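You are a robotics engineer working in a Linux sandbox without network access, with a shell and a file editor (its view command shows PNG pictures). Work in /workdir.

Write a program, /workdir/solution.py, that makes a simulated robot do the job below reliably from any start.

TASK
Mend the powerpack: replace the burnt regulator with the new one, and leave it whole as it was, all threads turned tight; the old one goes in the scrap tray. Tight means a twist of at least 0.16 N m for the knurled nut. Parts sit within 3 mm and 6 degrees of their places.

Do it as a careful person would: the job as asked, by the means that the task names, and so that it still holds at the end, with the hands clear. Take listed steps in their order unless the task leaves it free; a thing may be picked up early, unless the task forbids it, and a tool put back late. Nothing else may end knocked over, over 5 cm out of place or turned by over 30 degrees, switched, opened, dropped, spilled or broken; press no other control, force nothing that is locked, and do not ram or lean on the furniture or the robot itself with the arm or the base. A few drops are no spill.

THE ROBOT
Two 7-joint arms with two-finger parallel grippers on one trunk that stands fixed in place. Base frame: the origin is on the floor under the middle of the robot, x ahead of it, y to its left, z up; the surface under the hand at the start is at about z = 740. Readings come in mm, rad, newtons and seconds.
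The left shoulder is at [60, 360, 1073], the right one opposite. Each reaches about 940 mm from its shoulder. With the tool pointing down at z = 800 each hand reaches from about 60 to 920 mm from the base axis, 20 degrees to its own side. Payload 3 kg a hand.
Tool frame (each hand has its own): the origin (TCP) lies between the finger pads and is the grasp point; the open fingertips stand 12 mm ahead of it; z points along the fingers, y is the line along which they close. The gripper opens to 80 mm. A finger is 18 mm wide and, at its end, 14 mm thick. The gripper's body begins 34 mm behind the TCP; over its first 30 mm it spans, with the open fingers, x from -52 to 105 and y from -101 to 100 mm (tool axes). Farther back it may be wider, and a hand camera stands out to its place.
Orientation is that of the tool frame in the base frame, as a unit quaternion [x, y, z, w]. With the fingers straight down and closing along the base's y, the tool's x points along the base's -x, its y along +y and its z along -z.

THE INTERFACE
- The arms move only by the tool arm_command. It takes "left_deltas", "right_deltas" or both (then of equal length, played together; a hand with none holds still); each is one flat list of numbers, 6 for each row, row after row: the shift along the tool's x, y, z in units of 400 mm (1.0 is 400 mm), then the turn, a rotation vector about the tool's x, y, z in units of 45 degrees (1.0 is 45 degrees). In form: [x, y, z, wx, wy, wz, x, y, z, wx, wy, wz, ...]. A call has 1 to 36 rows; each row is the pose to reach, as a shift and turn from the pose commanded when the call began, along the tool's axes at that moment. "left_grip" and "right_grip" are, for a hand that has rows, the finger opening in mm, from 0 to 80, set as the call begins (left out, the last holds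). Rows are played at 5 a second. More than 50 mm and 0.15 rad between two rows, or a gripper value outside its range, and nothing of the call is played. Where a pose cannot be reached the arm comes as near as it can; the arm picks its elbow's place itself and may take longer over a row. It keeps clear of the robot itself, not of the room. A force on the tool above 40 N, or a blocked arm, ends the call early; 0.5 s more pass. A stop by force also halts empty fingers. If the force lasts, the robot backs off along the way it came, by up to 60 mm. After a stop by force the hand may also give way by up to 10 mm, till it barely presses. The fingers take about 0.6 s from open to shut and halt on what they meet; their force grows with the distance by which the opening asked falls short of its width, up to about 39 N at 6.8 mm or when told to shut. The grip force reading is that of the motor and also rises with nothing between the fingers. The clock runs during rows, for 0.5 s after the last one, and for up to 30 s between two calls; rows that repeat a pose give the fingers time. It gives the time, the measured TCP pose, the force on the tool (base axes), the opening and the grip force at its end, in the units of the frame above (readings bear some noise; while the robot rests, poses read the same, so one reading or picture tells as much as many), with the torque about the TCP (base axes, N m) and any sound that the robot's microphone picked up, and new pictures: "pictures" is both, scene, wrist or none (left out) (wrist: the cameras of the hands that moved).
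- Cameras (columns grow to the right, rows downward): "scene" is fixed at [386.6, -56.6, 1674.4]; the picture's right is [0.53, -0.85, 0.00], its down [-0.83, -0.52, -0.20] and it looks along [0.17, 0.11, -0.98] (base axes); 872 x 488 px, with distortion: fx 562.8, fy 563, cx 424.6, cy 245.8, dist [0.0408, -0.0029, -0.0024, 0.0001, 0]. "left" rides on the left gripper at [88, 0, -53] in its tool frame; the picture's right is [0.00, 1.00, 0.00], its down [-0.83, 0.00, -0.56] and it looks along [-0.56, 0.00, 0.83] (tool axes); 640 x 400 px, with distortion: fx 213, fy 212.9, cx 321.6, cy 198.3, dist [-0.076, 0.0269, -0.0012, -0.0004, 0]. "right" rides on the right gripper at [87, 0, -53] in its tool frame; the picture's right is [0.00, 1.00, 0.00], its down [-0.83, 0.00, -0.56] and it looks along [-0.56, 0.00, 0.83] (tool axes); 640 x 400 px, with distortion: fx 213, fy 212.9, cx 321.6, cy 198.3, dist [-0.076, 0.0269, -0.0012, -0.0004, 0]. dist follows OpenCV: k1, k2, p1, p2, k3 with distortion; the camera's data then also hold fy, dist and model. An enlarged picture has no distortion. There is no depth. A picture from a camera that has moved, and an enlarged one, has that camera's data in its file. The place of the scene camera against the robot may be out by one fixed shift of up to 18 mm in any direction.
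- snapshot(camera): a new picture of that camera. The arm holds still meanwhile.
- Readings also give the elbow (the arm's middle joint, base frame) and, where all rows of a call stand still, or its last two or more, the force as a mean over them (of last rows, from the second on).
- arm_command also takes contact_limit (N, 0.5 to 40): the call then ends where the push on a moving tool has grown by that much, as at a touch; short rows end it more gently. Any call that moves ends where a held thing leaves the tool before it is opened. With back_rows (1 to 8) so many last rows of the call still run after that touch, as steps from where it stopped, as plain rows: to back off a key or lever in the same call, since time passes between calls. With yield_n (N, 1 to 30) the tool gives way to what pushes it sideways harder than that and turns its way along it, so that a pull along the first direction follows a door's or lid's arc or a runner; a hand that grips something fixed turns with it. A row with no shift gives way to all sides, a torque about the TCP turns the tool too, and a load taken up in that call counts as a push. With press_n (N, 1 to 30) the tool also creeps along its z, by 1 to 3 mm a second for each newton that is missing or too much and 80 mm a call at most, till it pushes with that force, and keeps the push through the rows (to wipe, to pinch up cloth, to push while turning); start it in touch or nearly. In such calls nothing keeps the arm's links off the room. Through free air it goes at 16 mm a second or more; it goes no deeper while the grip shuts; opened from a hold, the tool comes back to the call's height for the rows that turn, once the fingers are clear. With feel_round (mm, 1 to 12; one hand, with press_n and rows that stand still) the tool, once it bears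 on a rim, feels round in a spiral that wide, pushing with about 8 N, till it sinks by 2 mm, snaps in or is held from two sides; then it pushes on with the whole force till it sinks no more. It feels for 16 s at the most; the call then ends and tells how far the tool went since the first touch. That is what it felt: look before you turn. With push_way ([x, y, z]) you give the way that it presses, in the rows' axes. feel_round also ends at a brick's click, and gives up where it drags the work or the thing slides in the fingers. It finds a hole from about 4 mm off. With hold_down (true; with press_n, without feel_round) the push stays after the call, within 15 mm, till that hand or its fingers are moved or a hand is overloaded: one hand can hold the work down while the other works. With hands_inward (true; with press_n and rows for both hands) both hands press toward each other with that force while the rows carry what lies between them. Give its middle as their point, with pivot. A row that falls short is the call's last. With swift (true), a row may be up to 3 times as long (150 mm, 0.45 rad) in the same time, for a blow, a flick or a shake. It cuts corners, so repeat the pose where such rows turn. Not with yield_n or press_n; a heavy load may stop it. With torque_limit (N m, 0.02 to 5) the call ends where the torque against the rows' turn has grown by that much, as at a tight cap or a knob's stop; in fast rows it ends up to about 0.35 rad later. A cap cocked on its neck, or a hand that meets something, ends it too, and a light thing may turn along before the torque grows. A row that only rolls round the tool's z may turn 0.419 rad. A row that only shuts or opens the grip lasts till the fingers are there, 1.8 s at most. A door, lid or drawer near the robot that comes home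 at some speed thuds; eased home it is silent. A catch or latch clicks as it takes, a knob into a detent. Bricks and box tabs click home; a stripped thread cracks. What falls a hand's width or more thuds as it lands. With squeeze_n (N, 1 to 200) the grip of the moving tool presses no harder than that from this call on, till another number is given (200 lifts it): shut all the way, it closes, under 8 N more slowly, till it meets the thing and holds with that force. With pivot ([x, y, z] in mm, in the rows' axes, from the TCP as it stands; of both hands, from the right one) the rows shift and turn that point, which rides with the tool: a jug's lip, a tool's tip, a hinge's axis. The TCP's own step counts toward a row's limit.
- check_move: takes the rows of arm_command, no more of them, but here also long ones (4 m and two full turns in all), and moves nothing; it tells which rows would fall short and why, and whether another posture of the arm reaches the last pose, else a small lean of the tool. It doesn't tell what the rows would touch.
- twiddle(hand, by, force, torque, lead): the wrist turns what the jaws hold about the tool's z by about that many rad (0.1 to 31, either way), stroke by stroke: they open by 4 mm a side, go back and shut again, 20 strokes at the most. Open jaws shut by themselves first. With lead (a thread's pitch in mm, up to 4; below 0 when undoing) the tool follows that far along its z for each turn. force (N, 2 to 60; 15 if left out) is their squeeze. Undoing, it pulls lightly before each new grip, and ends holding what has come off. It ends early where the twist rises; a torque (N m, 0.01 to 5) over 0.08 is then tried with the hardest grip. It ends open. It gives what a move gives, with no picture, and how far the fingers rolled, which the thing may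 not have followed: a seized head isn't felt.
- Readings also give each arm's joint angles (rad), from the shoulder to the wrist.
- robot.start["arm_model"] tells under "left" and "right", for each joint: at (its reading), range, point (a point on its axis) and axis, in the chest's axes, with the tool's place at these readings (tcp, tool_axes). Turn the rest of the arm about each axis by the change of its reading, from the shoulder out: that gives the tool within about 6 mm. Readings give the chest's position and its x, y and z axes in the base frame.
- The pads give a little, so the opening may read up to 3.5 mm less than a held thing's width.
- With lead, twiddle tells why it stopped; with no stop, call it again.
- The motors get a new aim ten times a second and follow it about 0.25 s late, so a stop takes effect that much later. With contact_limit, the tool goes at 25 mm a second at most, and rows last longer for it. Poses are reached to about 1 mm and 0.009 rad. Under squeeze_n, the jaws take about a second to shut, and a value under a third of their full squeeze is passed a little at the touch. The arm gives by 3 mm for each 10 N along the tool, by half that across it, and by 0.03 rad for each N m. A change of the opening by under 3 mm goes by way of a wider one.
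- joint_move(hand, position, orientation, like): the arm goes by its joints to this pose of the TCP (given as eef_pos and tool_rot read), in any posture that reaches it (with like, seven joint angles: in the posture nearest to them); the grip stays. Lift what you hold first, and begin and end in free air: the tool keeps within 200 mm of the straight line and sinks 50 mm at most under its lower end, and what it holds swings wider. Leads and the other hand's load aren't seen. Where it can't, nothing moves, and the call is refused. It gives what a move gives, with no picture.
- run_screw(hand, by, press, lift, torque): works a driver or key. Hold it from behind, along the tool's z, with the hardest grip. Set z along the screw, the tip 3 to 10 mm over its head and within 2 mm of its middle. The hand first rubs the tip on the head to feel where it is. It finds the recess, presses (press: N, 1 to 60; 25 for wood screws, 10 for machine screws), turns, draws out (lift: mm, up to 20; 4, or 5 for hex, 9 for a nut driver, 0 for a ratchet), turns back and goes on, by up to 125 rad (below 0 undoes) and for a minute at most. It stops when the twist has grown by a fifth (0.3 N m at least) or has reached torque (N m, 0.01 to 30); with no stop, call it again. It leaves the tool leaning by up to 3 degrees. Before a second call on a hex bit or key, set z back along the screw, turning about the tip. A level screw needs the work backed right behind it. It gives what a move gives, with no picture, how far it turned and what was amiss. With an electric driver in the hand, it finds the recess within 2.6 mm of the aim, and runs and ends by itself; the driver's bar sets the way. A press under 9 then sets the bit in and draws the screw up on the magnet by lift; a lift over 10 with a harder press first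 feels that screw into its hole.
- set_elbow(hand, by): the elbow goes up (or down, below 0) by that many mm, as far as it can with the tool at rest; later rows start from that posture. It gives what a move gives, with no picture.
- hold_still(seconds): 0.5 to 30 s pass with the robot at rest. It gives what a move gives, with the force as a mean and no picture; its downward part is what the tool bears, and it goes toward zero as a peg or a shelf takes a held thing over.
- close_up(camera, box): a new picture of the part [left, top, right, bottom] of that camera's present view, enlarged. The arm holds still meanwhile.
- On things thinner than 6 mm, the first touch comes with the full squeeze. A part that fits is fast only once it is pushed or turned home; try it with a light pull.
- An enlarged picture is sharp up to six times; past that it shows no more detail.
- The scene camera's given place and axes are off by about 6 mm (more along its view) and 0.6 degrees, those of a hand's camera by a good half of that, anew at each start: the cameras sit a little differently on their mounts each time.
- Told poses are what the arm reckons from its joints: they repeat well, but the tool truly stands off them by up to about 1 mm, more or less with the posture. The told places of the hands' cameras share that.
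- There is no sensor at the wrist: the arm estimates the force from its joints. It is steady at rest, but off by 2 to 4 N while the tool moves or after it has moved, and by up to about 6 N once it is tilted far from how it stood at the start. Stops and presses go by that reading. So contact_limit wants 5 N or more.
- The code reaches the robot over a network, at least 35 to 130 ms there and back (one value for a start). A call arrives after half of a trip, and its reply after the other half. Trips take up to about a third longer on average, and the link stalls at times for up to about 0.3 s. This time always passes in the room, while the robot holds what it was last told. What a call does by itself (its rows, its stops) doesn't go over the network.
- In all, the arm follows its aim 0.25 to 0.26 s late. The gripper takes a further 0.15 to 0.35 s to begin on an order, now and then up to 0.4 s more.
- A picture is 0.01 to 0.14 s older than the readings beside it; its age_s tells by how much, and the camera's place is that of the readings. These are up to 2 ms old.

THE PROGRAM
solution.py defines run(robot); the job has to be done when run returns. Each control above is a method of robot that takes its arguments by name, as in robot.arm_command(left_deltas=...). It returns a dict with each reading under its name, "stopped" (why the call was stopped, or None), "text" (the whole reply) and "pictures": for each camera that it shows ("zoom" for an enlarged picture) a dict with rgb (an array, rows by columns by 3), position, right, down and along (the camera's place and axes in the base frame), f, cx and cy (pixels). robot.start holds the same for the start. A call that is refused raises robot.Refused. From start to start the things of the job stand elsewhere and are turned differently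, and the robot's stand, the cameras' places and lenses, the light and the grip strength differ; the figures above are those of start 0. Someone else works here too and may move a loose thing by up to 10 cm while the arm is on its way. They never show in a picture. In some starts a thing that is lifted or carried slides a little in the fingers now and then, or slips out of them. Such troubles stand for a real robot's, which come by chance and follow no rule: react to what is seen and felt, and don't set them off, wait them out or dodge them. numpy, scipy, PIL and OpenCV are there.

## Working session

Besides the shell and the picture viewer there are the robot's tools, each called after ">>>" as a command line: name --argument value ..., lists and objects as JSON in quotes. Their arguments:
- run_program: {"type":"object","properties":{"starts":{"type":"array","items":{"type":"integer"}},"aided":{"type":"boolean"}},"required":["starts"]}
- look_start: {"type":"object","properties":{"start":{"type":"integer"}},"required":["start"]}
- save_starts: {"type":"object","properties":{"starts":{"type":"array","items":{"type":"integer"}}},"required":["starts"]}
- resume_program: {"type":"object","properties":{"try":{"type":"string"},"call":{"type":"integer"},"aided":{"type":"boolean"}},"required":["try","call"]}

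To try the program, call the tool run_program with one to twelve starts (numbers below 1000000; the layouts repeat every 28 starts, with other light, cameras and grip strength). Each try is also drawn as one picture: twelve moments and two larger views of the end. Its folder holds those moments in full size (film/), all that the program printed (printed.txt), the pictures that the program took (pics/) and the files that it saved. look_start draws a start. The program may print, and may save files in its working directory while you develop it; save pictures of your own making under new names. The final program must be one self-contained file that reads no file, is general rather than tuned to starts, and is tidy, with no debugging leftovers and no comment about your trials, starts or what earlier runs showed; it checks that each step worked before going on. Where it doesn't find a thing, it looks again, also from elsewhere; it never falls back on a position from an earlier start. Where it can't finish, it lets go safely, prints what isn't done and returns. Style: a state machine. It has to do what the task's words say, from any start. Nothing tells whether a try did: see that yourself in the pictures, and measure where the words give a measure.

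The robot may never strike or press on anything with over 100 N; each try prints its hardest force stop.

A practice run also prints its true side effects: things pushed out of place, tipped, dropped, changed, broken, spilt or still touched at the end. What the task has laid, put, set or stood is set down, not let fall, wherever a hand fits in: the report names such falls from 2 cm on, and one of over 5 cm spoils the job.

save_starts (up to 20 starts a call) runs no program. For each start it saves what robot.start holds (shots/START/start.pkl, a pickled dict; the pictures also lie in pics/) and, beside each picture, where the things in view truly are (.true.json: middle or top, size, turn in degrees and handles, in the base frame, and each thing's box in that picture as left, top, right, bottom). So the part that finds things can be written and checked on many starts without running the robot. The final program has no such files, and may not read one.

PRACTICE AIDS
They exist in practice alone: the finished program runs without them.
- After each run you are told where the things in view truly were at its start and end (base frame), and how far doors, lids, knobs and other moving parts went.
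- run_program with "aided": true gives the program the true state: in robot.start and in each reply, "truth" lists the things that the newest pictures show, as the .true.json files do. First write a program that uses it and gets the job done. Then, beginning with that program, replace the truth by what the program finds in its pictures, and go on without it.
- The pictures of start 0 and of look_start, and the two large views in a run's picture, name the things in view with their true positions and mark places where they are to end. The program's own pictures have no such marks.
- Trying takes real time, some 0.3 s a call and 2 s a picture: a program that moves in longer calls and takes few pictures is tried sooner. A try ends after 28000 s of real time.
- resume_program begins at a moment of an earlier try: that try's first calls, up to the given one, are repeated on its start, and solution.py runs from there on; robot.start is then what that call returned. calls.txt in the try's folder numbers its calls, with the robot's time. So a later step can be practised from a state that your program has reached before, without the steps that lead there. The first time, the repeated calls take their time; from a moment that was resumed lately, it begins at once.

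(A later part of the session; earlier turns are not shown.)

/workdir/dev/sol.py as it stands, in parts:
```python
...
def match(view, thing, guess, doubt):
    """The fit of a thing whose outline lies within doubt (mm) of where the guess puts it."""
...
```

View /tmp/cal.png

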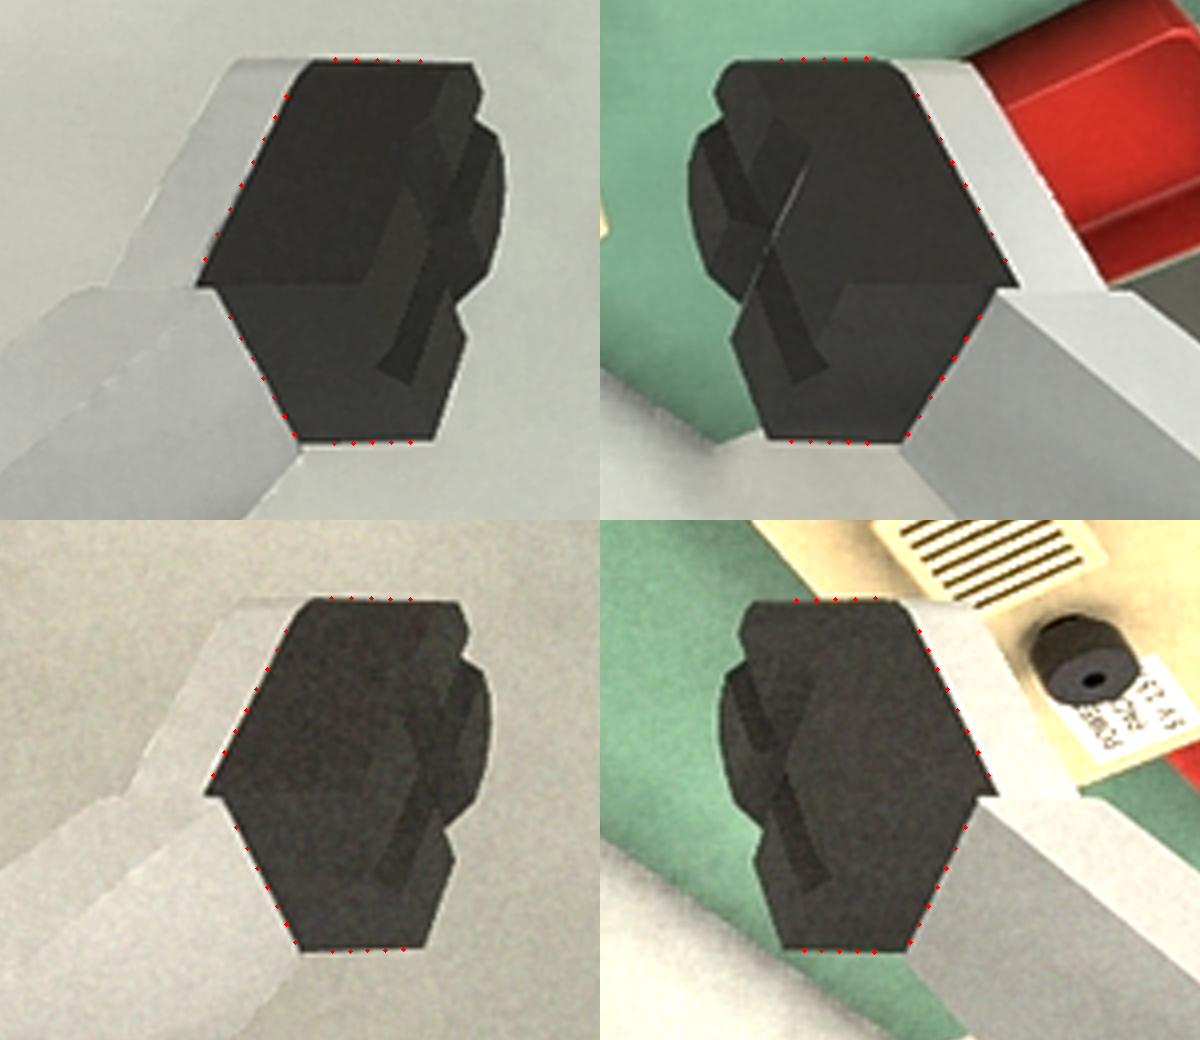

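```bash
cd /workdir; cat > dev/zstat.py <<'EOF'
import re,glob,sys,numpy as np
rows=[]
for f in sorted(glob.glob('/workdir/runs/0[34]*_start*/log.txt')):
    t=open(f).read().split('\n'); hand=None; z={'l':[],'r':[]}; nut=[]; sb=0; low=0; state=''; calls={}
    for l in t:
        m=re.match(r'\s*[\d.]+ #(\d+)\s+([lr]) \d+ ',l)
        if m: hand=m.group(2)
        m=re.search(r'#(\d+) ===== (\w+)',l)
        if m: state=m.group(2); calls.setdefault(state,int(m.group(1)))
        m=re.search(r'load (new regulator|cover|heat sink|burnt regulator) share (\S+)/.*ERR \[(\S+) (\S+) (\S+)\] yaw \S+ tilt \S+/[01]$',l)
        if m and float(m.group(2))>.7: z[hand].append(float(m.group(5)))
        m=re.search(r'glance knurled nut share (\S+)/.*ERR \[(\S+) (\S+) (\S+)\]',l)
        if m and state=='UNDO_NUT' and 'NONE' not in l and 'REL' in l: nut.append(np.hypot(float(m.group(2)),float(m.group(3))))
        if 'not where it had been seen' in l: sb+=1
    if 'LIFT_COVER' in calls and 'UNDO_NUT' in calls:
        rows.append((f.split('/')[-2],*[np.median(z[h]) if z[h] else np.nan for h in 'lr'],nut[-1] if nut else np.nan,sb,calls['LIFT_COVER']-calls['UNDO_NUT']))
for r in sorted(rows,key=lambda r:np.nanmean(r[1:3])): print('%-18s zl %5.1f zr %5.1f nutERR %.1f notseen %d undo calls %d'%r)
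EOF
python3 dev/zstat.py 2>/dev/null
```

```text
034_start225       zl  -0.6 zr   nan nutERR 0.2 notseen 0 undo calls 135
044_start679856    zl   0.9 zr  -2.2 nutERR 3.4 notseen 4 undo calls 355
036_start270       zl   nan zr  -0.6 nutERR 0.3 notseen 1 undo calls 146
039_start5         zl  -0.4 zr  -0.6 nutERR 1.2 notseen 0 undo calls 96
033_start212       zl  -1.2 zr   0.3 nutERR 1.1 notseen 0 undo calls 115
042_start284       zl  -0.4 zr   nan nutERR 0.9 notseen 0 undo calls 96
040_start5         zl  -0.3 zr  -0.5 nutERR 1.2 notseen 0 undo calls 103
041_start263       zl  -0.3 zr  -0.4 nutERR 0.6 notseen 1 undo calls 103
036_start263       zl  -0.2 zr  -0.4 nutERR 0.7 notseen 0 undo calls 102
030_start120       zl  -0.3 zr   nan nutERR 0.6 notseen 0 undo calls 103
041_start272       zl  -0.3 zr   nan nutERR 0.5 notseen 0 undo calls 99
030_start134       zl  -0.1 zr  -0.4 nutERR 0.4 notseen 0 undo calls 101
033_start233       zl   nan zr  -0.2 nutERR 0.8 notseen 0 undo calls 96
042_start290       zl  -0.6 zr   0.1 nutERR 0.4 notseen 0 undo calls 97
030_start130       zl   nan zr  -0.2 nutERR 1.2 notseen 0 undo calls 145
032_start149       zl   nan zr  -0.2 nutERR 1.2 notseen 8 undo calls 142
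033_start223       zl  -0.5 zr   0.1 nutERR 0.5 notseen 3 undo calls 101
036_start266       zl  -0.2 zr  -0.1 nutERR 0.6 notseen 0 undo calls 97
041_start271       zl   0.5 zr  -0.8 nutERR 0.9 notseen 0 undo calls 95
030_start135       zl   0.4 zr  -0.7 nutERR 0.6 notseen 0 undo calls 95
030_start125       zl  -0.1 zr   nan nutERR 0.4 notseen 0 undo calls 101
033_start199       zl   nan zr  -0.1 nutERR 1.0 notseen 1 undo calls 95
032_start181       zl  -0.2 zr   0.1 nutERR 0.8 notseen 1 undo calls 118
038_start5         zl   0.2 zr  -0.4 nutERR 0.8 notseen 0 undo calls 96
042_start272       zl  -0.1 zr   nan nutERR 0.7 notseen 0 undo calls 97
042_start286       zl   0.1 zr  -0.1 nutERR 0.3 notseen 0 undo calls 96
030_start113       zl   0.0 zr   nan nutERR 1.4 notseen 0 undo calls 128
030_start132       zl   0.0 zr   nan nutERR 1.7 notseen 0 undo calls 93
030_start138       zl   0.0 zr   0.0 nutERR 0.7 notseen 1 undo calls 94
032_start162       zl  -0.1 zr   0.1 nutERR 0.4 notseen 3 undo calls 186
033_start204       zl   0.0 zr   nan nutERR 0.5 notseen 0 undo calls 103
041_start278       zl  -0.2 zr   0.2 nutERR 0.8 notseen 0 undo calls 96
041_start280       zl   0.0 zr   nan nutERR 1.7 notseen 0 undo calls 93
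042_start287       zl   0.0 zr   nan nutERR 0.6 notseen 0 undo calls 95
042_start282       zl   0.4 zr  -0.3 nutERR 0.6 notseen 1 undo calls 103
042_start291       zl   0.3 zr  -0.2 nutERR 1.7 notseen 0 undo calls 109
032_start143       zl   nan zr   0.1 nutERR 1.2 notseen 1 undo calls 153
041_start267       zl   0.2 zr  -0.1 nutERR 0.8 notseen 0 undo calls 103
042_start289       zl   nan zr   0.1 nutERR 0.6 notseen 0 undo calls 104
032_start169       zl   0.2 zr   0.0 nutERR 0.7 notseen 5 undo calls 223
033_start216       zl   0.1 zr   nan nutERR 1.3 notseen 0 undo calls 104
036_start259       zl   0.1 zr   nan nutERR 0.6 notseen 1 undo calls 95
036_start267       zl   0.2 zr   0.0 nutERR 0.9 notseen 0 undo calls 95
036_start269       zl   0.2 zr   0.0 nutERR 1.0 notseen 1 undo calls 109
041_start277       zl   0.1 zr   nan nutERR 0.3 notseen 1 undo calls 96
042_start283       zl   nan zr   0.1 nutERR 0.5 notseen 0 undo calls 96
042_start285       zl   0.0 zr   0.2 nutERR 1.4 notseen 0 undo calls 96
033_start209       zl   0.2 zr   nan nutERR 0.8 notseen 1 undo calls 97
034_start226       zl   0.4 zr  -0.1 nutERR 1.6 notseen 2 undo calls 102
034_start227       zl   nan zr   0.2 nutERR 1.0 notseen 0 undo calls 95
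039_start2         zl  -0.1 zr   0.4 nutERR 0.3 notseen 0 undo calls 105
044_start71860     zl   0.2 zr   nan nutERR 1.2 notseen 1 undo calls 101
040_start2         zl  -0.1 zr   0.4 nutERR 0.1 notseen 0 undo calls 95
032_start170       zl   0.0 zr   0.4 nutERR 0.7 notseen 1 undo calls 203
033_start197       zl   0.2 zr   nan nutERR 0.7 notseen 1 undo calls 128
033_start218       zl   0.1 zr   0.3 nutERR 0.9 notseen 0 undo calls 94
036_start264       zl   0.2 zr   nan nutERR 0.5 notseen 0 undo calls 94
038_start8         zl   0.2 zr   nan nutERR 0.7 notseen 0 undo calls 117
041_start279       zl   0.1 zr   0.3 nutERR 1.6 notseen 0 undo calls 93
042_start281       zl   0.2 zr   nan nutERR 1.2 notseen 1 undo calls 134
041_start275       zl   0.6 zr  -0.2 nutERR 0.9 notseen 0 undo calls 97
033_start220       zl   0.2 zr   nan nutERR 1.0 notseen 0 undo calls 128
041_start276       zl   0.2 zr   nan nutERR 1.5 notseen 0 undo calls 134
033_start200       zl   0.3 zr   nan nutERR 1.3 notseen 0 undo calls 97
033_start205       zl   nan zr   0.3 nutERR 0.5 notseen 0 undo calls 97
036_start226       zl   0.0 zr   0.6 nutERR 0.4 notseen 0 undo calls 102
039_start1         zl   0.3 zr   nan nutERR 1.7 notseen 0 undo calls 124
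042_start288       zl   0.3 zr   nan nutERR 0.9 notseen 0 undo calls 120
030_start128       zl   0.2 zr   0.4 nutERR 0.6 notseen 0 undo calls 93
041_start273       zl   0.4 zr   0.2 nutERR 0.2 notseen 0 undo calls 97
036_start262       zl   0.0 zr   0.8 nutERR 0.6 notseen 0 undo calls 96
040_start3         zl   nan zr   0.4 nutERR 1.8 notseen 0 undo calls 103
036_start258       zl   1.6 zr  -0.7 nutERR 0.9 notseen 0 undo calls 95
039_start3         zl   nan zr   0.5 nutERR 1.6 notseen 1 undo calls 96
040_start1         zl   0.5 zr   nan nutERR 1.7 notseen 0 undo calls 117
041_start274       zl   0.6 zr   0.7 nutERR 0.8 notseen 0 undo calls 102
030_start121       zl   nan zr   0.6 nutERR 1.5 notseen 0 undo calls 94
036_start252       zl   0.9 zr   0.4 nutERR 1.4 notseen 1 undo calls 103
030_start139       zl   0.8 zr   0.6 nutERR 1.3 notseen 0 undo calls 93
036_start257       zl   0.2 zr   1.4 nutERR 2.1 notseen 0 undo calls 95
030_start112       zl   0.2 zr   1.4 nutERR 0.4 notseen 0 undo calls 165
038_start1         zl   0.8 zr   nan nutERR 1.4 notseen 2 undo calls 124
034_start230       zl   nan zr   1.2 nutERR 0.2 notseen 0 undo calls 102
038_start2         zl  36.8 zr   0.3 nutERR 0.1 notseen 0 undo calls 96
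```

```bash
cd /workdir; cat dev/src/50_plan.py; cat dev/src/10_geometry.py | head -70
```

```text
# ---------------------------------------------------------------- planning

RELAY_COST = 12.0       # what it is worth to spare laying a thing down on its way
BRUSH_COST = 100.0      # and to spare a grasp in which a finger may brush something
TOPPLED = 30 * DEG      # a part that leans more has to be set upright first
MOST_LEAN = 51 * DEG    # of a hand that does so
WIDEST = 80             # opening of the fingers
NUT_OPENING = 32        # narrow enough for the fingers to pass the cover's vent
LONGEST_SHIFT = 42.0    # how far the pack may be moved to make room for the hand


@dataclass
class Grasp:
    arm: Arm
    hold: np.ndarray    # the tool's pose in the thing's frame, once the fingers are shut
    width: float        # of the thing between the shut fingers
    opening: int = NUT_OPENING
    skew: float = 0.0   # how far the fingers turn the thing as they shut
    lean: float = 0.0   # how far the tool leans about the line that they shut along
    cost: float = 0.0

    @property
    def openings(self):
        """The fingers need room both where they come down and where they shut."""
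        return self.opening, round(self.width)

    def tool(self, pose):
        """Where the open hand goes to take a thing at this pose."""
        return spun(pose @ self.hold, self.skew)


@dataclass
class Plan:
    grasp: Grasp = None
    goal: np.ndarray = None
    cost: float = math.inf
    relay: bool = False


@dataclass
class Strokes:
    arm: Arm = None
    first: float = 0.0  # the tool's heading where an undoing stroke begins
    last: float = 0.0   # and where it ends
    cost: float = math.inf


def is_upright(grasp):
    """Whether a grasp leans little enough for work on the pack."""
    return abs(grasp.lean) < 11 * DEG


class Scene:
    """What is known of the table and its things, and how the arms can get at them."""

    def __init__(self, arms):
        self.arms, self.table = arms, None
        self.base, self.cover, self.nut = make_base(), make_cover(), make_nut()
        self.sink, self.tray = make_sink(), make_tray()
        self.old = make_regulator("burnt regulator", BROWN, LIGHTER, DARKER, DARKER)
        self.new = make_regulator("new regulator", BLUE, MORE_RED, -MORE_BLUE, BLUER)
        self.things = [self.base, self.old, self.new, self.sink, self.cover, self.nut, self.tray]
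        for thing in (self.old, self.sink, self.cover, self.nut):
            thing.seated = True
        self.undone = 0.0       # the turns by which the nut is undone
        self.tried = []         # the held thing, wherever it could not be set down

    def seat_of(self, thing):
        raised = PITCH * max(self.undone, 0) if thing is self.nut else 0
        return shifted(self.base.pose @ make_pose(thing.seat), UP * raised)

    def anchor(self):
        """The part that shows where the pack stands."""
        return self.cover if self.cover.seated else self.base

    def grip_of_pack(self):
        """What the pack is carried by: its nut or, when open, the transformer on its base."""
        return self.nut if self.nut.seated else self.base

    def note(self, thing, pose):
        """Keep where a thing is; the pack takes its seated parts along."""
        if thing is self.anchor():
            self.base.pose, self.base.lost = levelled(pose, TABLE_Z), False
            for part in self.things:
                if part.seated:
                    part.pose, part.lost = self.seat_of(part), False
        thing.pose, thing.lost = pose, False

    def others(self, thing):
        """The things to keep clear of, each where it was last seen, unless it has fallen since."""
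        return [other for other in self.things
                if other.name != thing.name and other.pose is not None and not (other.lost and other.fallen)]

    def heights(self, thing):
        """Over the table, the heights at which a thing's foot may be."""
        if thing.seated:
            return [thing.seat[2]]
        return [0, thing.seat[2], thing.seat[2] + thing.entry] if thing.fallen else [0]

    def on_seat(self, thing):
        miss = offset(self.seat_of(thing), thing.pose)
        return np.linalg.norm(miss[:3]) < 2.5 and np.linalg.norm(miss[3:]) < 4 * DEG

    def in_tray(self, thing):
        corners = carry(inverse(self.tray.pose) @ thing.pose, thing.corners())
        return bool(np.all(np.abs(corners[:, :2]) < (66, 51)) and corners[:, 2].min() < 14)

    def on_table(self, thing):
        return not thing.fallen and thing.pose[2, 3] < TABLE_Z + 2

    def settle(self, thing):
        """Judge whether a fallen thing has come to rest on its seat, or level on something."""
        if thing is self.nut and apart(thing.pose, self.seat_of(thing)) < 8:
            raised = thing.pose[2, 3] - TABLE_Z - thing.seat[2]
            self.undone = float(np.clip(raised / PITCH, 0, THREAD_TURNS))
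            thing.seated, thing.fallen = True, False
        elif thing.seat and self.on_seat(thing):
            thing.seated, thing.fallen = True, False
        elif tilt_of(thing.pose) < (8 if thing.round else 3) * DEG:
            underside, floor = carry(thing.pose, thing.underside() * 0.7), TABLE_Z
            for other in self.others(thing):
                x, y, _ = carry(inverse(other.pose), underside).T
                for at_x, at_y, length, width, top in other.blocks:
                    if np.any((np.abs(x - at_x) < length / 2) & (np.abs(y - at_y) < width / 2)):
                        floor = max(floor, other.pose[2, 3] + top)
            if abs(thing.pose[2, 3] - floor) < 6:
                yaw = yaw_of(self.base.pose if thing.round else thing.pose)
                thing.pose, thing.fallen = flat_pose(*thing.pose[:2, 3], floor, yaw), False

    def wall_cost(self, points):
        wall = self.table.to_wall(points).min()
        return math.inf if wall < 4 else (max(18 - wall, 0) / 3) ** 2

    def tightness(self, points, thing):
        """A cost that grows as the points near the wall or other things, and is infinite if they touch."""
        gap = min(room(points, self.others(thing)), HEIGHT_WORTH * (points[:, 2].min() - TABLE_Z))
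        return math.inf if gap < 0 else self.wall_cost(points) + max(6 - gap, 0) + BRUSH_COST * (gap < 1.5)

    def effort(self, arm, tool, openings, thing):
        """The cost of a tool pose for the arm, and for the hand at the worst of these openings."""
        strain = float(arm.strain(tool))
        if strain == math.inf:
            return strain
        return strain + max(self.tightness(arm.hull(tool, opening), thing) for opening in openings)

    @lru_cache
    def grasps(self, thing):
        """Ways to hold a thing from above: turned, skewed to its sides or leaning."""
        x, z, length, width = thing.handle
        own = replace(thing, pose=np.eye(4))
        turns, skews = (range(0, 360, 15), [0]) if thing.round else (range(0, 360, 90), range(-30, 31, 15))
        found = []
        for turn, skew, lean in product(turns, skews, (0, -10, 10, -20, 20, -30, 30)):
            dip = 9 * math.sin(abs(lean) * DEG) - 12 * (1 - math.cos(lean * DEG))
            hold = tool_down((x, 0, z + dip), turn * DEG) @ make_pose(turn=(0, lean * DEG, 0))
            lengthwise = turn % 180 == 90 and not thing.round
            between, beside = (length, width) if lengthwise else (width, length)
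            opening = round(between * math.cos(skew * DEG) + beside * math.sin(abs(skew) * DEG) + 9)
            cost = 0.4 * abs(lean) + abs(skew) + 7 * lengthwise + (turn != 0) * abs(x) / 25
            found += [Grasp(arm, hold, between, opening, skew * DEG, lean * DEG, cost) for arm in self.arms
                      if room(arm.hull(spun(hold, skew * DEG), opening), [own]) > 1.5]
        return found

    def table_spots(self, thing, reserved=()):
        """Poses on the table for a thing, with costs that keep it handy and out of the way."""
        places = self.table.grid(16).reshape(-1, 3)
        yaws = yaw_of(thing.pose) + np.arange(0, 360, 15) * DEG
        poses = poses_at(places, [flat_pose(0, 0, 0, yaw) for yaw in yaws])
        length, width, height = thing.size
        points = carry_all(poses, box_points(spaced(length / 2, 30), spaced(width / 2, 30), [0]))
        rim = self.table.to_rim(points).min(1)
        costs = np.where(rim > 25, (np.maximum(70 - rim, 0) / 20) ** 2, np.inf)
        costs += (np.maximum(125 - self.table.to_wall(poses[:, :3, 3]), 0) / 20) ** 2
        costs += np.linalg.norm(poses[:, :2, 3] - thing.pose[:2, 3], axis=1) / 100
        for other in (*self.others(thing), *self.tried, *reserved):
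            if not other.seated:
                gap = room(points, [replace(other, blocks=[(0, 0, *other.size)])])
                wanted = 85 if (height > 50) != (other.size[2] > 50) else 50
                costs += np.where(gap > 18, (np.maximum(wanted - gap, 0) / 15) ** 2, np.inf)
        return poses[np.isfinite(costs)], costs[np.isfinite(costs)]

    def nut_spots(self, nut):
        """Table spots that leave the best one to the cover, which is harder to place."""
        plan = self.plan(self.cover, self.table_spots(self.cover), is_upright)
        return self.table_spots(nut, [replace(self.cover, pose=plan.goal, seated=False)])

    def tray_spots(self, thing):
        """Poses in the tray, level or tipped towards a shoulder so that a hand reaches further."""
        places = carry(self.tray.pose, box_points(spaced(36, 9), spaced(21, 7), [4]))
        poses, costs = [], []
        for arm, lean in [(self.arms[0], 0), *product(self.arms, (8, 16, 24))]:
            axis = np.cross(UP, arm.shoulder - self.tray.pose[:3, 3])
            tipped = make_pose(turn=axis / np.linalg.norm(axis) * lean * DEG)
            some = poses_at(places, [tipped @ spun(self.tray.pose, turn * DEG) for turn in range(0, 360, 15)])
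            corners = carry(inverse(self.tray.pose), carry_all(some, thing.corners()))
            some[:, 2, 3] += 4 - corners[..., 2].min(1)
            spare = np.min((62, 47) - np.abs(corners[..., :2]), (1, 2))
            poses.append(some[spare > 7])
            costs.append(0.15 * lean + (np.maximum(28 - spare[spare > 7], 0) / 10) ** 2)
        return np.vstack(poses), np.concatenate(costs)

    def seat_spots(self, thing):
        turns = range(0, 360, 15) if thing.round else [0]
        return np.array([spun(self.seat_of(thing), turn * DEG) for turn in turns]), np.zeros(len(turns))

    def takes(self, thing):
        """The grasps that can take a thing where it lies, with what that costs."""
        grasps = [replace(grasp, cost=grasp.cost + 3 * grasp.arm.parked
                          + self.effort(grasp.arm, grasp.tool(thing.pose), grasp.openings, thing))
                  for grasp in self.grasps(thing) if not (thing.seated and grasp.skew)]
        return [grasp for grasp in grasps if grasp.cost < math.inf]

    def cheapest(self, thing, grasps, goals, costs, extra=lambda k: 0):
        """The best pair of a grasp and a goal; extra gives a further cost of the k-th goal."""
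        best = Plan()
        for grasp in sorted(grasps, key=lambda grasp: grasp.cost):
            if grasp.cost + costs.min(initial=np.inf) >= best.cost:
                break
            tools = goals @ grasp.hold
            totals = grasp.cost + costs + grasp.arm.strain(tools)
            for k in np.argsort(totals)[:400]:
                if totals[k] >= best.cost:
                    break
                total = totals[k] + self.tightness(grasp.arm.hull(tools[k], grasp.width + 9), thing)
                if total < best.cost and total + extra(k) < best.cost:
                    best = Plan(grasp, goals[k], total + extra(k))
        return best

    def resting_place(self, arm, spots):
        """The best of the spots for what the arm holds."""
        grasp = Grasp(arm, inverse(arm.held), arm.width)
        goal = self.cheapest(arm.load, [grasp], *spots).goal
        if goal is None:
            raise Setback(f"there is no place for the {arm.load.name}")
        return goal

    def relay(self, thing, takes, seconds):
        """How to lay a thing down where one of the second grasps can take it up again."""
        stops, costs = self.table_spots(thing)
        onward = np.array([grasp.cost + grasp.arm.strain(stops @ grasp.hold) for grasp in seconds])

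        @lru_cache(None)
        def cramped(k):
            grasp = seconds[np.argmin(onward[:, k])]
            return self.tightness(grasp.arm.hull(stops[k] @ grasp.hold, grasp.opening), thing)

        costs += onward.min(0, initial=np.inf) + RELAY_COST
        return replace(self.cheapest(thing, takes, stops, costs, cramped), relay=True)

    def plan(self, thing, spots, suits):
        """How to bring a thing to one of the spots by a grasp that suits, or else to a handier place."""
        takes = [grasp for grasp in self.takes(thing) if is_upright(grasp) or not thing.seated]
        best = self.cheapest(thing, filter(suits, takes), *spots)
        if best.cost >= RELAY_COST:
            seconds = [replace(grasp, cost=self.cheapest(thing, [grasp], *spots).cost)
                       for grasp in self.grasps(thing) if is_upright(grasp) and not grasp.skew and suits(grasp)]
            best = min(best, self.relay(thing, takes, seconds), key=lambda plan: plan.cost)
        if best.grasp is None:
            raise Setback(f"no hand can move the {thing.name} from where it lies")
        return best

    @staticmethod
    def tips(thing, top, grasps):
        """Grasps, each with a turn, that tip a toppled part whose top points that way towards upright."""
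        ways = []
        for grasp, angle in product((grasp for grasp in grasps if not grasp.skew), np.arange(-80, 81, 5) * DEG):
            turn = make_pose(turn=grasp.hold[:3, 1] * angle)
            turn = shifted(turn, UP * (1 - carry(turn, thing.edges.at)[:, 2].min()))
            # Once past its balance it falls the rest of the way, and most easily about its longest side.
            left = math.acos(np.clip(turn[2, :3] @ top, -1, 1))
            balance = math.atan2(sum(thing.size[:2]) - grasp.width, thing.size[2])
            gains = left < 25 * DEG or (abs(angle) > balance + 4 * DEG and math.cos(left) > top[2] + 0.2)
            hand = grasp.arm.hull(grasp.hold, grasp.opening)
            if (gains and abs(grasp.lean + angle) < MOST_LEAN
                    and hand[:, 2].min() > 0 and carry(turn, hand)[:, 2].min() > 1):
                ways.append((replace(grasp, cost=grasp.cost + 2 * max(left / DEG, 25) - grasp.width), turn))
        return sorted(ways, key=lambda way: way[0].cost)

    def tipping(self, thing, top):
        """How to tip a toppled part towards upright, or else to lay it where that can be done."""
        takes, (spots, costs), best = self.takes(thing), self.table_spots(thing), Plan()
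        for grasp, turn in self.tips(thing, top, takes):
            if grasp.cost + costs.min(initial=np.inf) < best.cost:
                best = min(best, self.cheapest(thing, [grasp], spots @ turn, costs), key=lambda plan: plan.cost)
        if best.grasp is None:
            best = self.relay(thing, takes, [grasp for grasp, _ in self.tips(thing, top, self.grasps(thing))])
        if best.grasp is None:
            raise Setback(f"no hand can turn the {thing.name} over where it lies")
        return best

    def strokes(self):
        """The best way to turn the nut."""
        place = carry(self.seat_of(self.nut), (0, 0, self.nut.handle[1]))
        best = Strokes()
        for arm in self.arms:
            x, y, _ = arm.shoulder - place
            yaws = math.atan2(y, x) + np.arange(*arm.rolls, 5 * DEG)
            costs = [self.effort(arm, tool_down(place, yaw), [NUT_OPENING], self.nut) for yaw in yaws]
            for first, steps in product(range(len(yaws)), range(6, 32)):
                cost = max(costs[first:first + steps + 1]) + 200 / steps + 2 * arm.parked
                if first + steps < len(yaws) and cost < best.cost:
                    best = Strokes(arm, yaws[first], yaws[first + steps], cost)
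        return best

    def handiness(self):
        """What the hardest work on the pack costs where it stands: the regulator and the nut."""
        swap = min(grasp.arm.strain(tool) + self.wall_cost(grasp.arm.hull(tool, grasp.opening))
                   for grasp in self.grasps(self.old) if grasp.cost < 2
                   for tool in [grasp.tool(self.seat_of(self.old))])
        return swap + self.strokes().cost

    def best_place(self, places, cost, most):
        """Of these poses of the pack, each with a price, the best one that it can be moved to; or None."""
        anchor, now, best = self.anchor(), self.base.pose, None
        stood, loose = anchor.pose, [thing for thing in self.others(self.base) if not thing.seated]
        for pose, price in places:
            way = carry_all(np.array(path(now, pose, 15)), self.base.underside())
            gaps = room(way, loose)
            if price < most and gaps.min() > 1 and gaps[-1] > 8 and self.table.to_rim(way[-1]).min() > 8:
                self.note(anchor, pose @ inverse(now) @ stood)
                total = price + cost()
                if total < most:
                    most, best = total, pose
        self.note(anchor, stood)
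        return best

    def roomier_place(self, home):
        """A pose of the pack near its home that lets the hands in, or None if it stands well enough."""
        most, off_wall = self.handiness() - 8, yaw_of(self.table.pose) - math.pi / 2
        places = [(shifted(spun(home, spin * DEG), heading(off_wall + turn * DEG) * by), (by + abs(spin)) / 10)
                  for turn, by, spin in product(range(-75, 76, 25), (14, 28, LONGEST_SHIFT), (0, -15, 15))]
        return self.best_place(places, self.handiness, most) if most >= 16 else None

    def place_off(self, part):
        """A pose of the pack that lets a hand get at a part beside it."""
        def cost():
            takes = self.takes(part)
            return min(grasp.cost for grasp in takes) + self.handiness() if takes else math.inf

        places = [(shifted(self.base.pose, heading(turn * DEG) * by), by / 4)
                  for by, turn in product(range(30, 181, 30), range(0, 360, 20))]
        goal = self.best_place(places, cost, math.inf)
        if goal is None:
            raise Setback(f"no room can be made round the {part.name}")
        return goal

    def pack_grasp(self, goal):
        """The grasp by which the pack is best moved to this pose."""
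        grip = self.grip_of_pack()

        def cost(grasp):
            tool = goal @ inverse(self.base.pose) @ grip.pose @ grasp.hold
            return grasp.cost + grasp.arm.strain(tool) + self.wall_cost(grasp.arm.hull(tool, grasp.opening))

        grasp = min((grasp for grasp in self.takes(grip) if not grasp.skew), key=cost, default=None)
        if grasp is None or cost(grasp) == math.inf:
            raise Setback("no hand can move the pack from where it stands")
        return grasp

    def lookout(self, arm, along):
        """A tool pose high over the table, that share of the way from its middle to its end."""
        place = carry(self.table.pose, (along * self.table.half[0], -80, 240))
        x, y, _ = arm.shoulder - place
        return arm.drawn_in(tool_down(place, math.atan2(y, x)), WRIST_EASY - 30)

    def vantage(self, thing):
        """An arm and its tool pose for a close and clear view of the thing."""
        middle = carry(thing.pose, thing.middle)

        def cost(view):
            arm, tool = view
            sight = np.linspace(middle, (tool @ arm.mount)[:3, 3], 12)[1:]
            return (arm.strain(tool) + 3 * arm.parked + max(15 - room(sight, self.others(thing)), 0)
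                    + math.dist(tool[:2, 3], middle[:2]) / 5)

        views = [(arm, self.table.off_wall(tool, arm.hull(tool, WIDEST), 18))
                 for arm in self.arms for turn in range(0, 360, 20)
                 for tool in [arm.drawn_in(tool_down(middle + UP * 95, turn * DEG), WRIST_EASY)]]
        view = min(views, key=cost)
        if cost(view) == math.inf:
            raise Setback(f"the {thing.name} lies out of reach")
        return view
"""Mend the powerpack: swap its burnt regulator for the new one.

A state machine undoes the nut, lays cover and heat sink aside, moves the burnt
regulator to the scrap tray, seats the new one and builds the pack up again.
Every thing is found with the cameras right before it is handled, and every
step is checked before the next one begins.

Lengths are in mm, angles in rad, and a pose is a 4 x 4 matrix.
"""
import math
from contextlib import suppress
from dataclasses import dataclass, replace
from enum import Enum
from functools import cached_property, lru_cache
from itertools import combinations, product

import cv2
import numpy as np
from scipy.spatial.transform import Rotation

DEG = math.pi / 180
UP = np.array([0.0, 0.0, 1.0])
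HALF_TURN = np.diag([-1.0, -1.0, 1.0, 1.0])
TABLE_Z = 740.0


class Setback(Exception):
    """A step did not work; its state is entered anew."""


# ---------------------------------------------------------------- geometry

def make_pose(place=(0, 0, 0), turn=(0, 0, 0)):
    """The pose with this place and this rotation vector."""
    pose = np.eye(4)
    pose[:3, :3] = cv2.Rodrigues(np.array(turn, float))[0]
    pose[:3, 3] = place
    return pose


def flat_pose(x, y, z, yaw=0.0):
    return make_pose((x, y, z), (0, 0, yaw))


def tool_down(place, yaw):
    """A tool pose with the fingers straight down and its x along the heading yaw."""
    return flat_pose(*place, yaw) @ np.diag([1.0, -1.0, -1.0, 1.0])


def inverse(pose):
    back = np.eye(4)
    back[:3, :3] = pose[:3, :3].T
    back[:3, 3] = -pose[:3, :3].T @ pose[:3, 3]
    return back


def carry(pose, points):
    """Points given in the pose's frame, in the frame that the pose is given in."""
    return np.asarray(points, float) @ pose[:3, :3].T + pose[:3, 3]


def shifted(pose, by):
    moved = pose.copy()
    moved[:3, 3] += by
    return moved


def at_height(pose, z):
    return shifted(pose, UP * (z - pose[2, 3]))
```

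```bash
cd /workdir; ls runs/043_start71860; cat runs/043_start71860/printed.txt; sed -n '255,330p' runs/043_start71860/calls.txt | cut -c1-260
```

```text
calls.txt
film
film.png
pics
printed.txt
solution.py
Setback while trying to seat the new regulator: the new regulator was not where it had been seen.
Setback while trying to start the nut on its thread: the left arm stopped lowering the knurled nut: stopped in row 13 (left hand): the held thing left the tool; the commanded pose is now the measured one.
The powerpack is mended.
255 322.4 s close_up
256 324.2 s arm_command
257 324.2 s close_up
258 324.3 s close_up
259 327.4 s arm_command
260 328.5 s arm_command
261 328.5 s snapshot
262 328.8 s close_up
263 329.7 s close_up
264 331.6 s arm_command
265 331.6 s close_up
266 332.4 s close_up
267 337.3 s arm_command
268 338.2 s arm_command
269 338.2 s close_up
270 338.4 s close_up
271 339.8 s arm_command
272 339.8 s close_up
273 341.6 s arm_command
274 343.2 s arm_command
275 345.1 s arm_command
276 345.8 s arm_command
277 346.6 s arm_command
278 347.7 s arm_command
279 349.7 s arm_command
280 350.4 s arm_command
281 351.7 s arm_command
282 353.7 s arm_command
283 354.4 s arm_command
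284 355.1 s arm_command
285 356.3 s arm_command
286 358.2 s arm_command
287 359.0 s arm_command
288 360.3 s arm_command
289 362.2 s arm_command
290 363.0 s arm_command
291 363.7 s arm_command
292 364.9 s arm_command
293 366.9 s arm_command
294 367.7 s arm_command
295 369.0 s arm_command
296 371.0 s arm_command
297 371.7 s arm_command
298 372.4 s arm_command
299 373.6 s arm_command
300 375.5 s arm_command
301 376.2 s arm_command
302 377.6 s arm_command
303 379.7 s arm_command
304 380.5 s arm_command
305 381.2 s arm_command
306 382.3 s arm_command
307 383.1 s arm_command
308 383.1 s close_up
309 384.9 s arm_command
310 384.9 s close_up
311 389.4 s arm_command
312 389.4 s close_up
313 391.7 s arm_command
314 392.8 s arm_command
315 394.3 s arm_command
316 395.4 s arm_command
317 395.4 s close_up
318 397.5 s arm_command
319 397.5 s close_up
320 399.5 s arm_command
321 399.6 s close_up
322 401.2 s arm_command
323 401.2 s close_up
324 403.0 s arm_command
325 404.4 s arm_command
326 405.3 s arm_command
327 406.9 s arm_command
328 406.9 s close_up
329 408.7 s arm_command
330 408.7 s close_up
```

```bash
cd /workdir; cat > solution.py <<'EOF'
import math, numpy as np
def show(tag, r):
    t = r.get("truth") or []
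    t = t["things"] if isinstance(t, dict) else t
    print(tag, r["left_eef_pos"], r["left_tool_rot"], "F", r["left_wrist_force"], "T", r["left_ft_torque"], r["left_finger_gap"], r["left_gripper_force"], r.get("stopped"),
          [(x["name"], x.get("centre"), x.get("yaw"), x.get("tilt")) for x in t if "nut" in x["name"] or "base" in x["name"] or "cover" in x["name"]],
          [x for x in r.get("text", "").split("\n") if x and not x.startswith(("left", "right", "chest", "clock", "stopped", "truth"))])
def run(robot):
    show("start", robot.start)
    show("pic", robot.close_up(camera="left", box=[240, 220, 400, 320]))
    show("grip", robot.arm_command(left_deltas=[0] * 6, left_grip=0, squeeze_n=25))
    for k in range(7):
        show("row", robot.arm_command(left_deltas=[0, 0, 0, 0, 0, -0.38 / (math.pi / 4)], pictures="wrist" if k % 3 == 0 else "none"))
    show("pull", robot.arm_command(left_deltas=[0, 0, -2.2 / 400, 0, 0, 0]))
    show("pic", robot.close_up(camera="left", box=[240, 220, 400, 320]))
    show("pull", robot.arm_command(left_deltas=[0, 0, -2.2 / 400, 0, 0, 0]))
    show("pic", robot.close_up(camera="left", box=[240, 220, 400, 320]))
EOF
```

```text
(no output)
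```

>>> resume_program --try "043_start71860" --call 273 --aided true

```text
start 71860: the program crashed; ended at 342 s after 1 calls; force stops 0; side effects: none; picture: runs/045_start71860/film.png
truly, at the start (base frame, mm): powerpack base middle [703.0, -6.0, 776.0], turned -140.0 degrees; new regulator middle [579.0, 14.0, 748.0], turned -2.0 degrees; powerpack cover middle [703.0, -6.0, 785.0], turned -140.0 degrees; knurled nut middle [714.0, 3.0, 812.0], turned -140.0 degrees; scrap top [824.0, 159.0, 744.0], turned -135.0 degrees
truly, at the end (base frame, mm): powerpack base middle [703.0, -6.0, 776.0], turned -140.0 degrees; new regulator middle [667.0, -36.0, 769.0], turned -140.0 degrees; powerpack cover middle [702.0, -5.0, 785.0], turned -140.0 degrees; knurled nut middle [714.0, 3.0, 818.0], turned -148.0 degrees; burnt regulator middle [810.0, 148.0, 752.0], turned 135.0 degrees; scrap top [824.0, 159.0, 744.0], turned -135.0 degrees; scrap tray middle [824.0, 159.0, 752.0], turned -135.0 degrees
start [713.8, 3.6, 824.9] [0.988, -0.152, 0.001, 0.001] F [0.0, 0.0, 2.1] T [0.04, 0.13, -0.02] 32.0 0.2 None [('powerpack base', [703.0, -6.0, 776.0], -140.0, 0), ('powerpack cover', [702.0, -5.0, 785.0], -140.0, 0), ('knurled nut', [714.0, 3.0, 818.0], -148.0, 0)] []
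Traceback (most recent call last):
  File "solution.py", line 10, in run
    show("pic", robot.close_up(camera="left", box=[240, 220, 400, 320]))
    ~~~~^^^^^^^^^^^^^^^^^^^^^^^^^^^^^^^^^^^^^^^^^^^^^^^^^^^^^^^^^^^^^^^^
  File "solution.py", line 5, in show
    print(tag, r["left_eef_pos"], r["left_tool_rot"], "F", r["left_wrist_force"], "T", r["left_ft_torque"], r["left_finger_gap"], r["left_gripper_force"], r.get("stopped"),
               ~^^^^^^^^^^^^^^^^
KeyError: 'left_eef_pos'
```

```bash
cd /workdir; python3 - <<'EOF'
s=open('solution.py').read()
for k in ("left_eef_pos","left_tool_rot","left_wrist_force","left_ft_torque","left_finger_gap","left_gripper_force"):
    s=s.replace('r["%s"]'%k,'r.get("%s")'%k)
open('solution.py','w').write(s)
EOF
```

```text
(no output)
```

>>> resume_program --try "043_start71860" --call 273 --aided true

```text
start 71860: the program ran to its end; ended at 352 s after 13 calls; force stops 0; side effects: ps nut is still touched; picture: runs/046_start71860/film.png
truly, at the start (base frame, mm): powerpack base middle [703.0, -6.0, 776.0], turned -140.0 degrees; new regulator middle [579.0, 14.0, 748.0], turned -2.0 degrees; powerpack cover middle [703.0, -6.0, 785.0], turned -140.0 degrees; knurled nut middle [714.0, 3.0, 812.0], turned -140.0 degrees; scrap top [824.0, 159.0, 744.0], turned -135.0 degrees
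truly, at the end (base frame, mm): powerpack base middle [704.0, -7.0, 776.0], turned -135.0 degrees; powerpack cover middle [704.0, -7.0, 785.0], turned -136.0 degrees; knurled nut middle [713.0, 3.0, 823.0], turned -141.0 degrees; burnt regulator middle [810.0, 148.0, 752.0], turned 135.0 degrees; scrap top [824.0, 159.0, 744.0], turned -135.0 degrees; scrap tray middle [824.0, 159.0, 752.0], turned -135.0 degrees
703.0, -6.0, 776.0], -139.0, 0), ('powerpack cover', [703.0, -6.0, 785.0], -139.0, 0), ('knurled nut', [714.0, 3.0, 818.0], -145.0, 0)] []
row [713.7, 4.0, 825.0] [0.914, 0.406, -0.003, 0.0] F [1.5, 1.1, -0.4] T [-0.11, 0.24, 0.02] 23.2 23.9 None [('powerpack base', [703.0, -6.0, 776.0], -138.0, 0), ('powerpack cover', [703.0, -6.0, 785.0], -138.0, 0), ('knurled nut', [714.0, 3.0, 818.0], -144.0, 0)] []
row [713.7, 3.8, 824.8] [0.822, 0.569, 0.0, 0.0] F [1.3, -1.2, 1.0] T [0.12, 0.3, -0.08] 23.5 25.1 None [('powerpack base', [703.0, -7.0, 776.0], -137.0, 0), ('powerpack cover', [703.0, -7.0, 785.0], -137.0, 0), ('knurled nut', [714.0, 3.0, 818.0], -143.0, 0)] []
row [713.9, 3.7, 824.8] [0.701, 0.713, -0.001, 0.001] F [0.9, -1.2, -0.5] T [0.13, 0.2, -0.27] 23.3 24.8 None [('powerpack base', [704.0, -7.0, 776.0], -136.0, 0), ('powerpack cover', [704.0, -7.0, 785.0], -136.0, 0), ('knurled nut', [714.0, 3.0, 818.0], -142.0, 0)] []
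row [713.9, 3.7, 825.0] [0.552, 0.834, 0.0, -0.002] F [-1.1, 0.1, 0.8] T [0.1, 0.11, -0.1] 22.9 22.6 None [('powerpack base', [704.0, -7.0, 776.0], -136.0, 0), ('powerpack cover', [704.0, -7.0, 785.0], -136.0, 0), ('knurled nut', [714.0, 3.0, 818.0], -142.0, 0)] []
row [713.7, 3.7, 824.9] [0.385, 0.923, 0.0, 0.0] F [1.0, 0.6, 0.0] T [0.01, 0.34, -0.09] 23.3 24.1 None [('powerpack base', [704.0, -7.0, 776.0], -135.0, 0), ('powerpack cover', [704.0, -7.0, 785.0], -136.0, 0), ('knurled nut', [713.0, 3.0, 818.0], -141.0, 0)] []
pull [713.8, 3.5, 826.0] [0.384, 0.923, 0.0, 0.0] F [1.3, -0.5, 0.4] T [0.01, 0.29, 0.06] 23.2 24.6 None [('powerpack base', [704.0, -7.0, 776.0], -135.0, 0), ('powerpack cover', [704.0, -7.0, 785.0], -136.0, 0), ('knurled nut', [713.0, 3.0, 820.0], -141.0, 0)] []
pic None None F None T None None None None [('powerpack base', [704.0, -7.0, 776.0], -135.0, 0), ('powerpack cover', [704.0, -7.0, 785.0], -136.0, 0), ('knurled nut', [713.0, 3.0, 820.0], -141.0, 0)] ['3.81 times; it has an f, cx and cy of its own']
pull [713.6, 3.4, 829.6] [0.384, 0.923, 0.0, 0.0] F [0.0, 0.0, -0.7] T [0.08, 0.1, 0.06] 23.2 24.2 None [('powerpack base', [704.0, -7.0, 776.0], -135.0, 0), ('powerpack cover', [704.0, -7.0, 785.0], -136.0, 0), ('knurled nut', [713.0, 3.0, 823.0], -141.0, 0)] []
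pic None None F None T None None None None [('powerpack base', [704.0, -7.0, 776.0], -135.0, 0), ('powerpack cover', [704.0, -7.0, 785.0], -136.0, 0), ('knurled nut', [713.0, 3.0, 823.0], -141.0, 0)] ['3.81 times; it has an f, cx and cy of its own']
```

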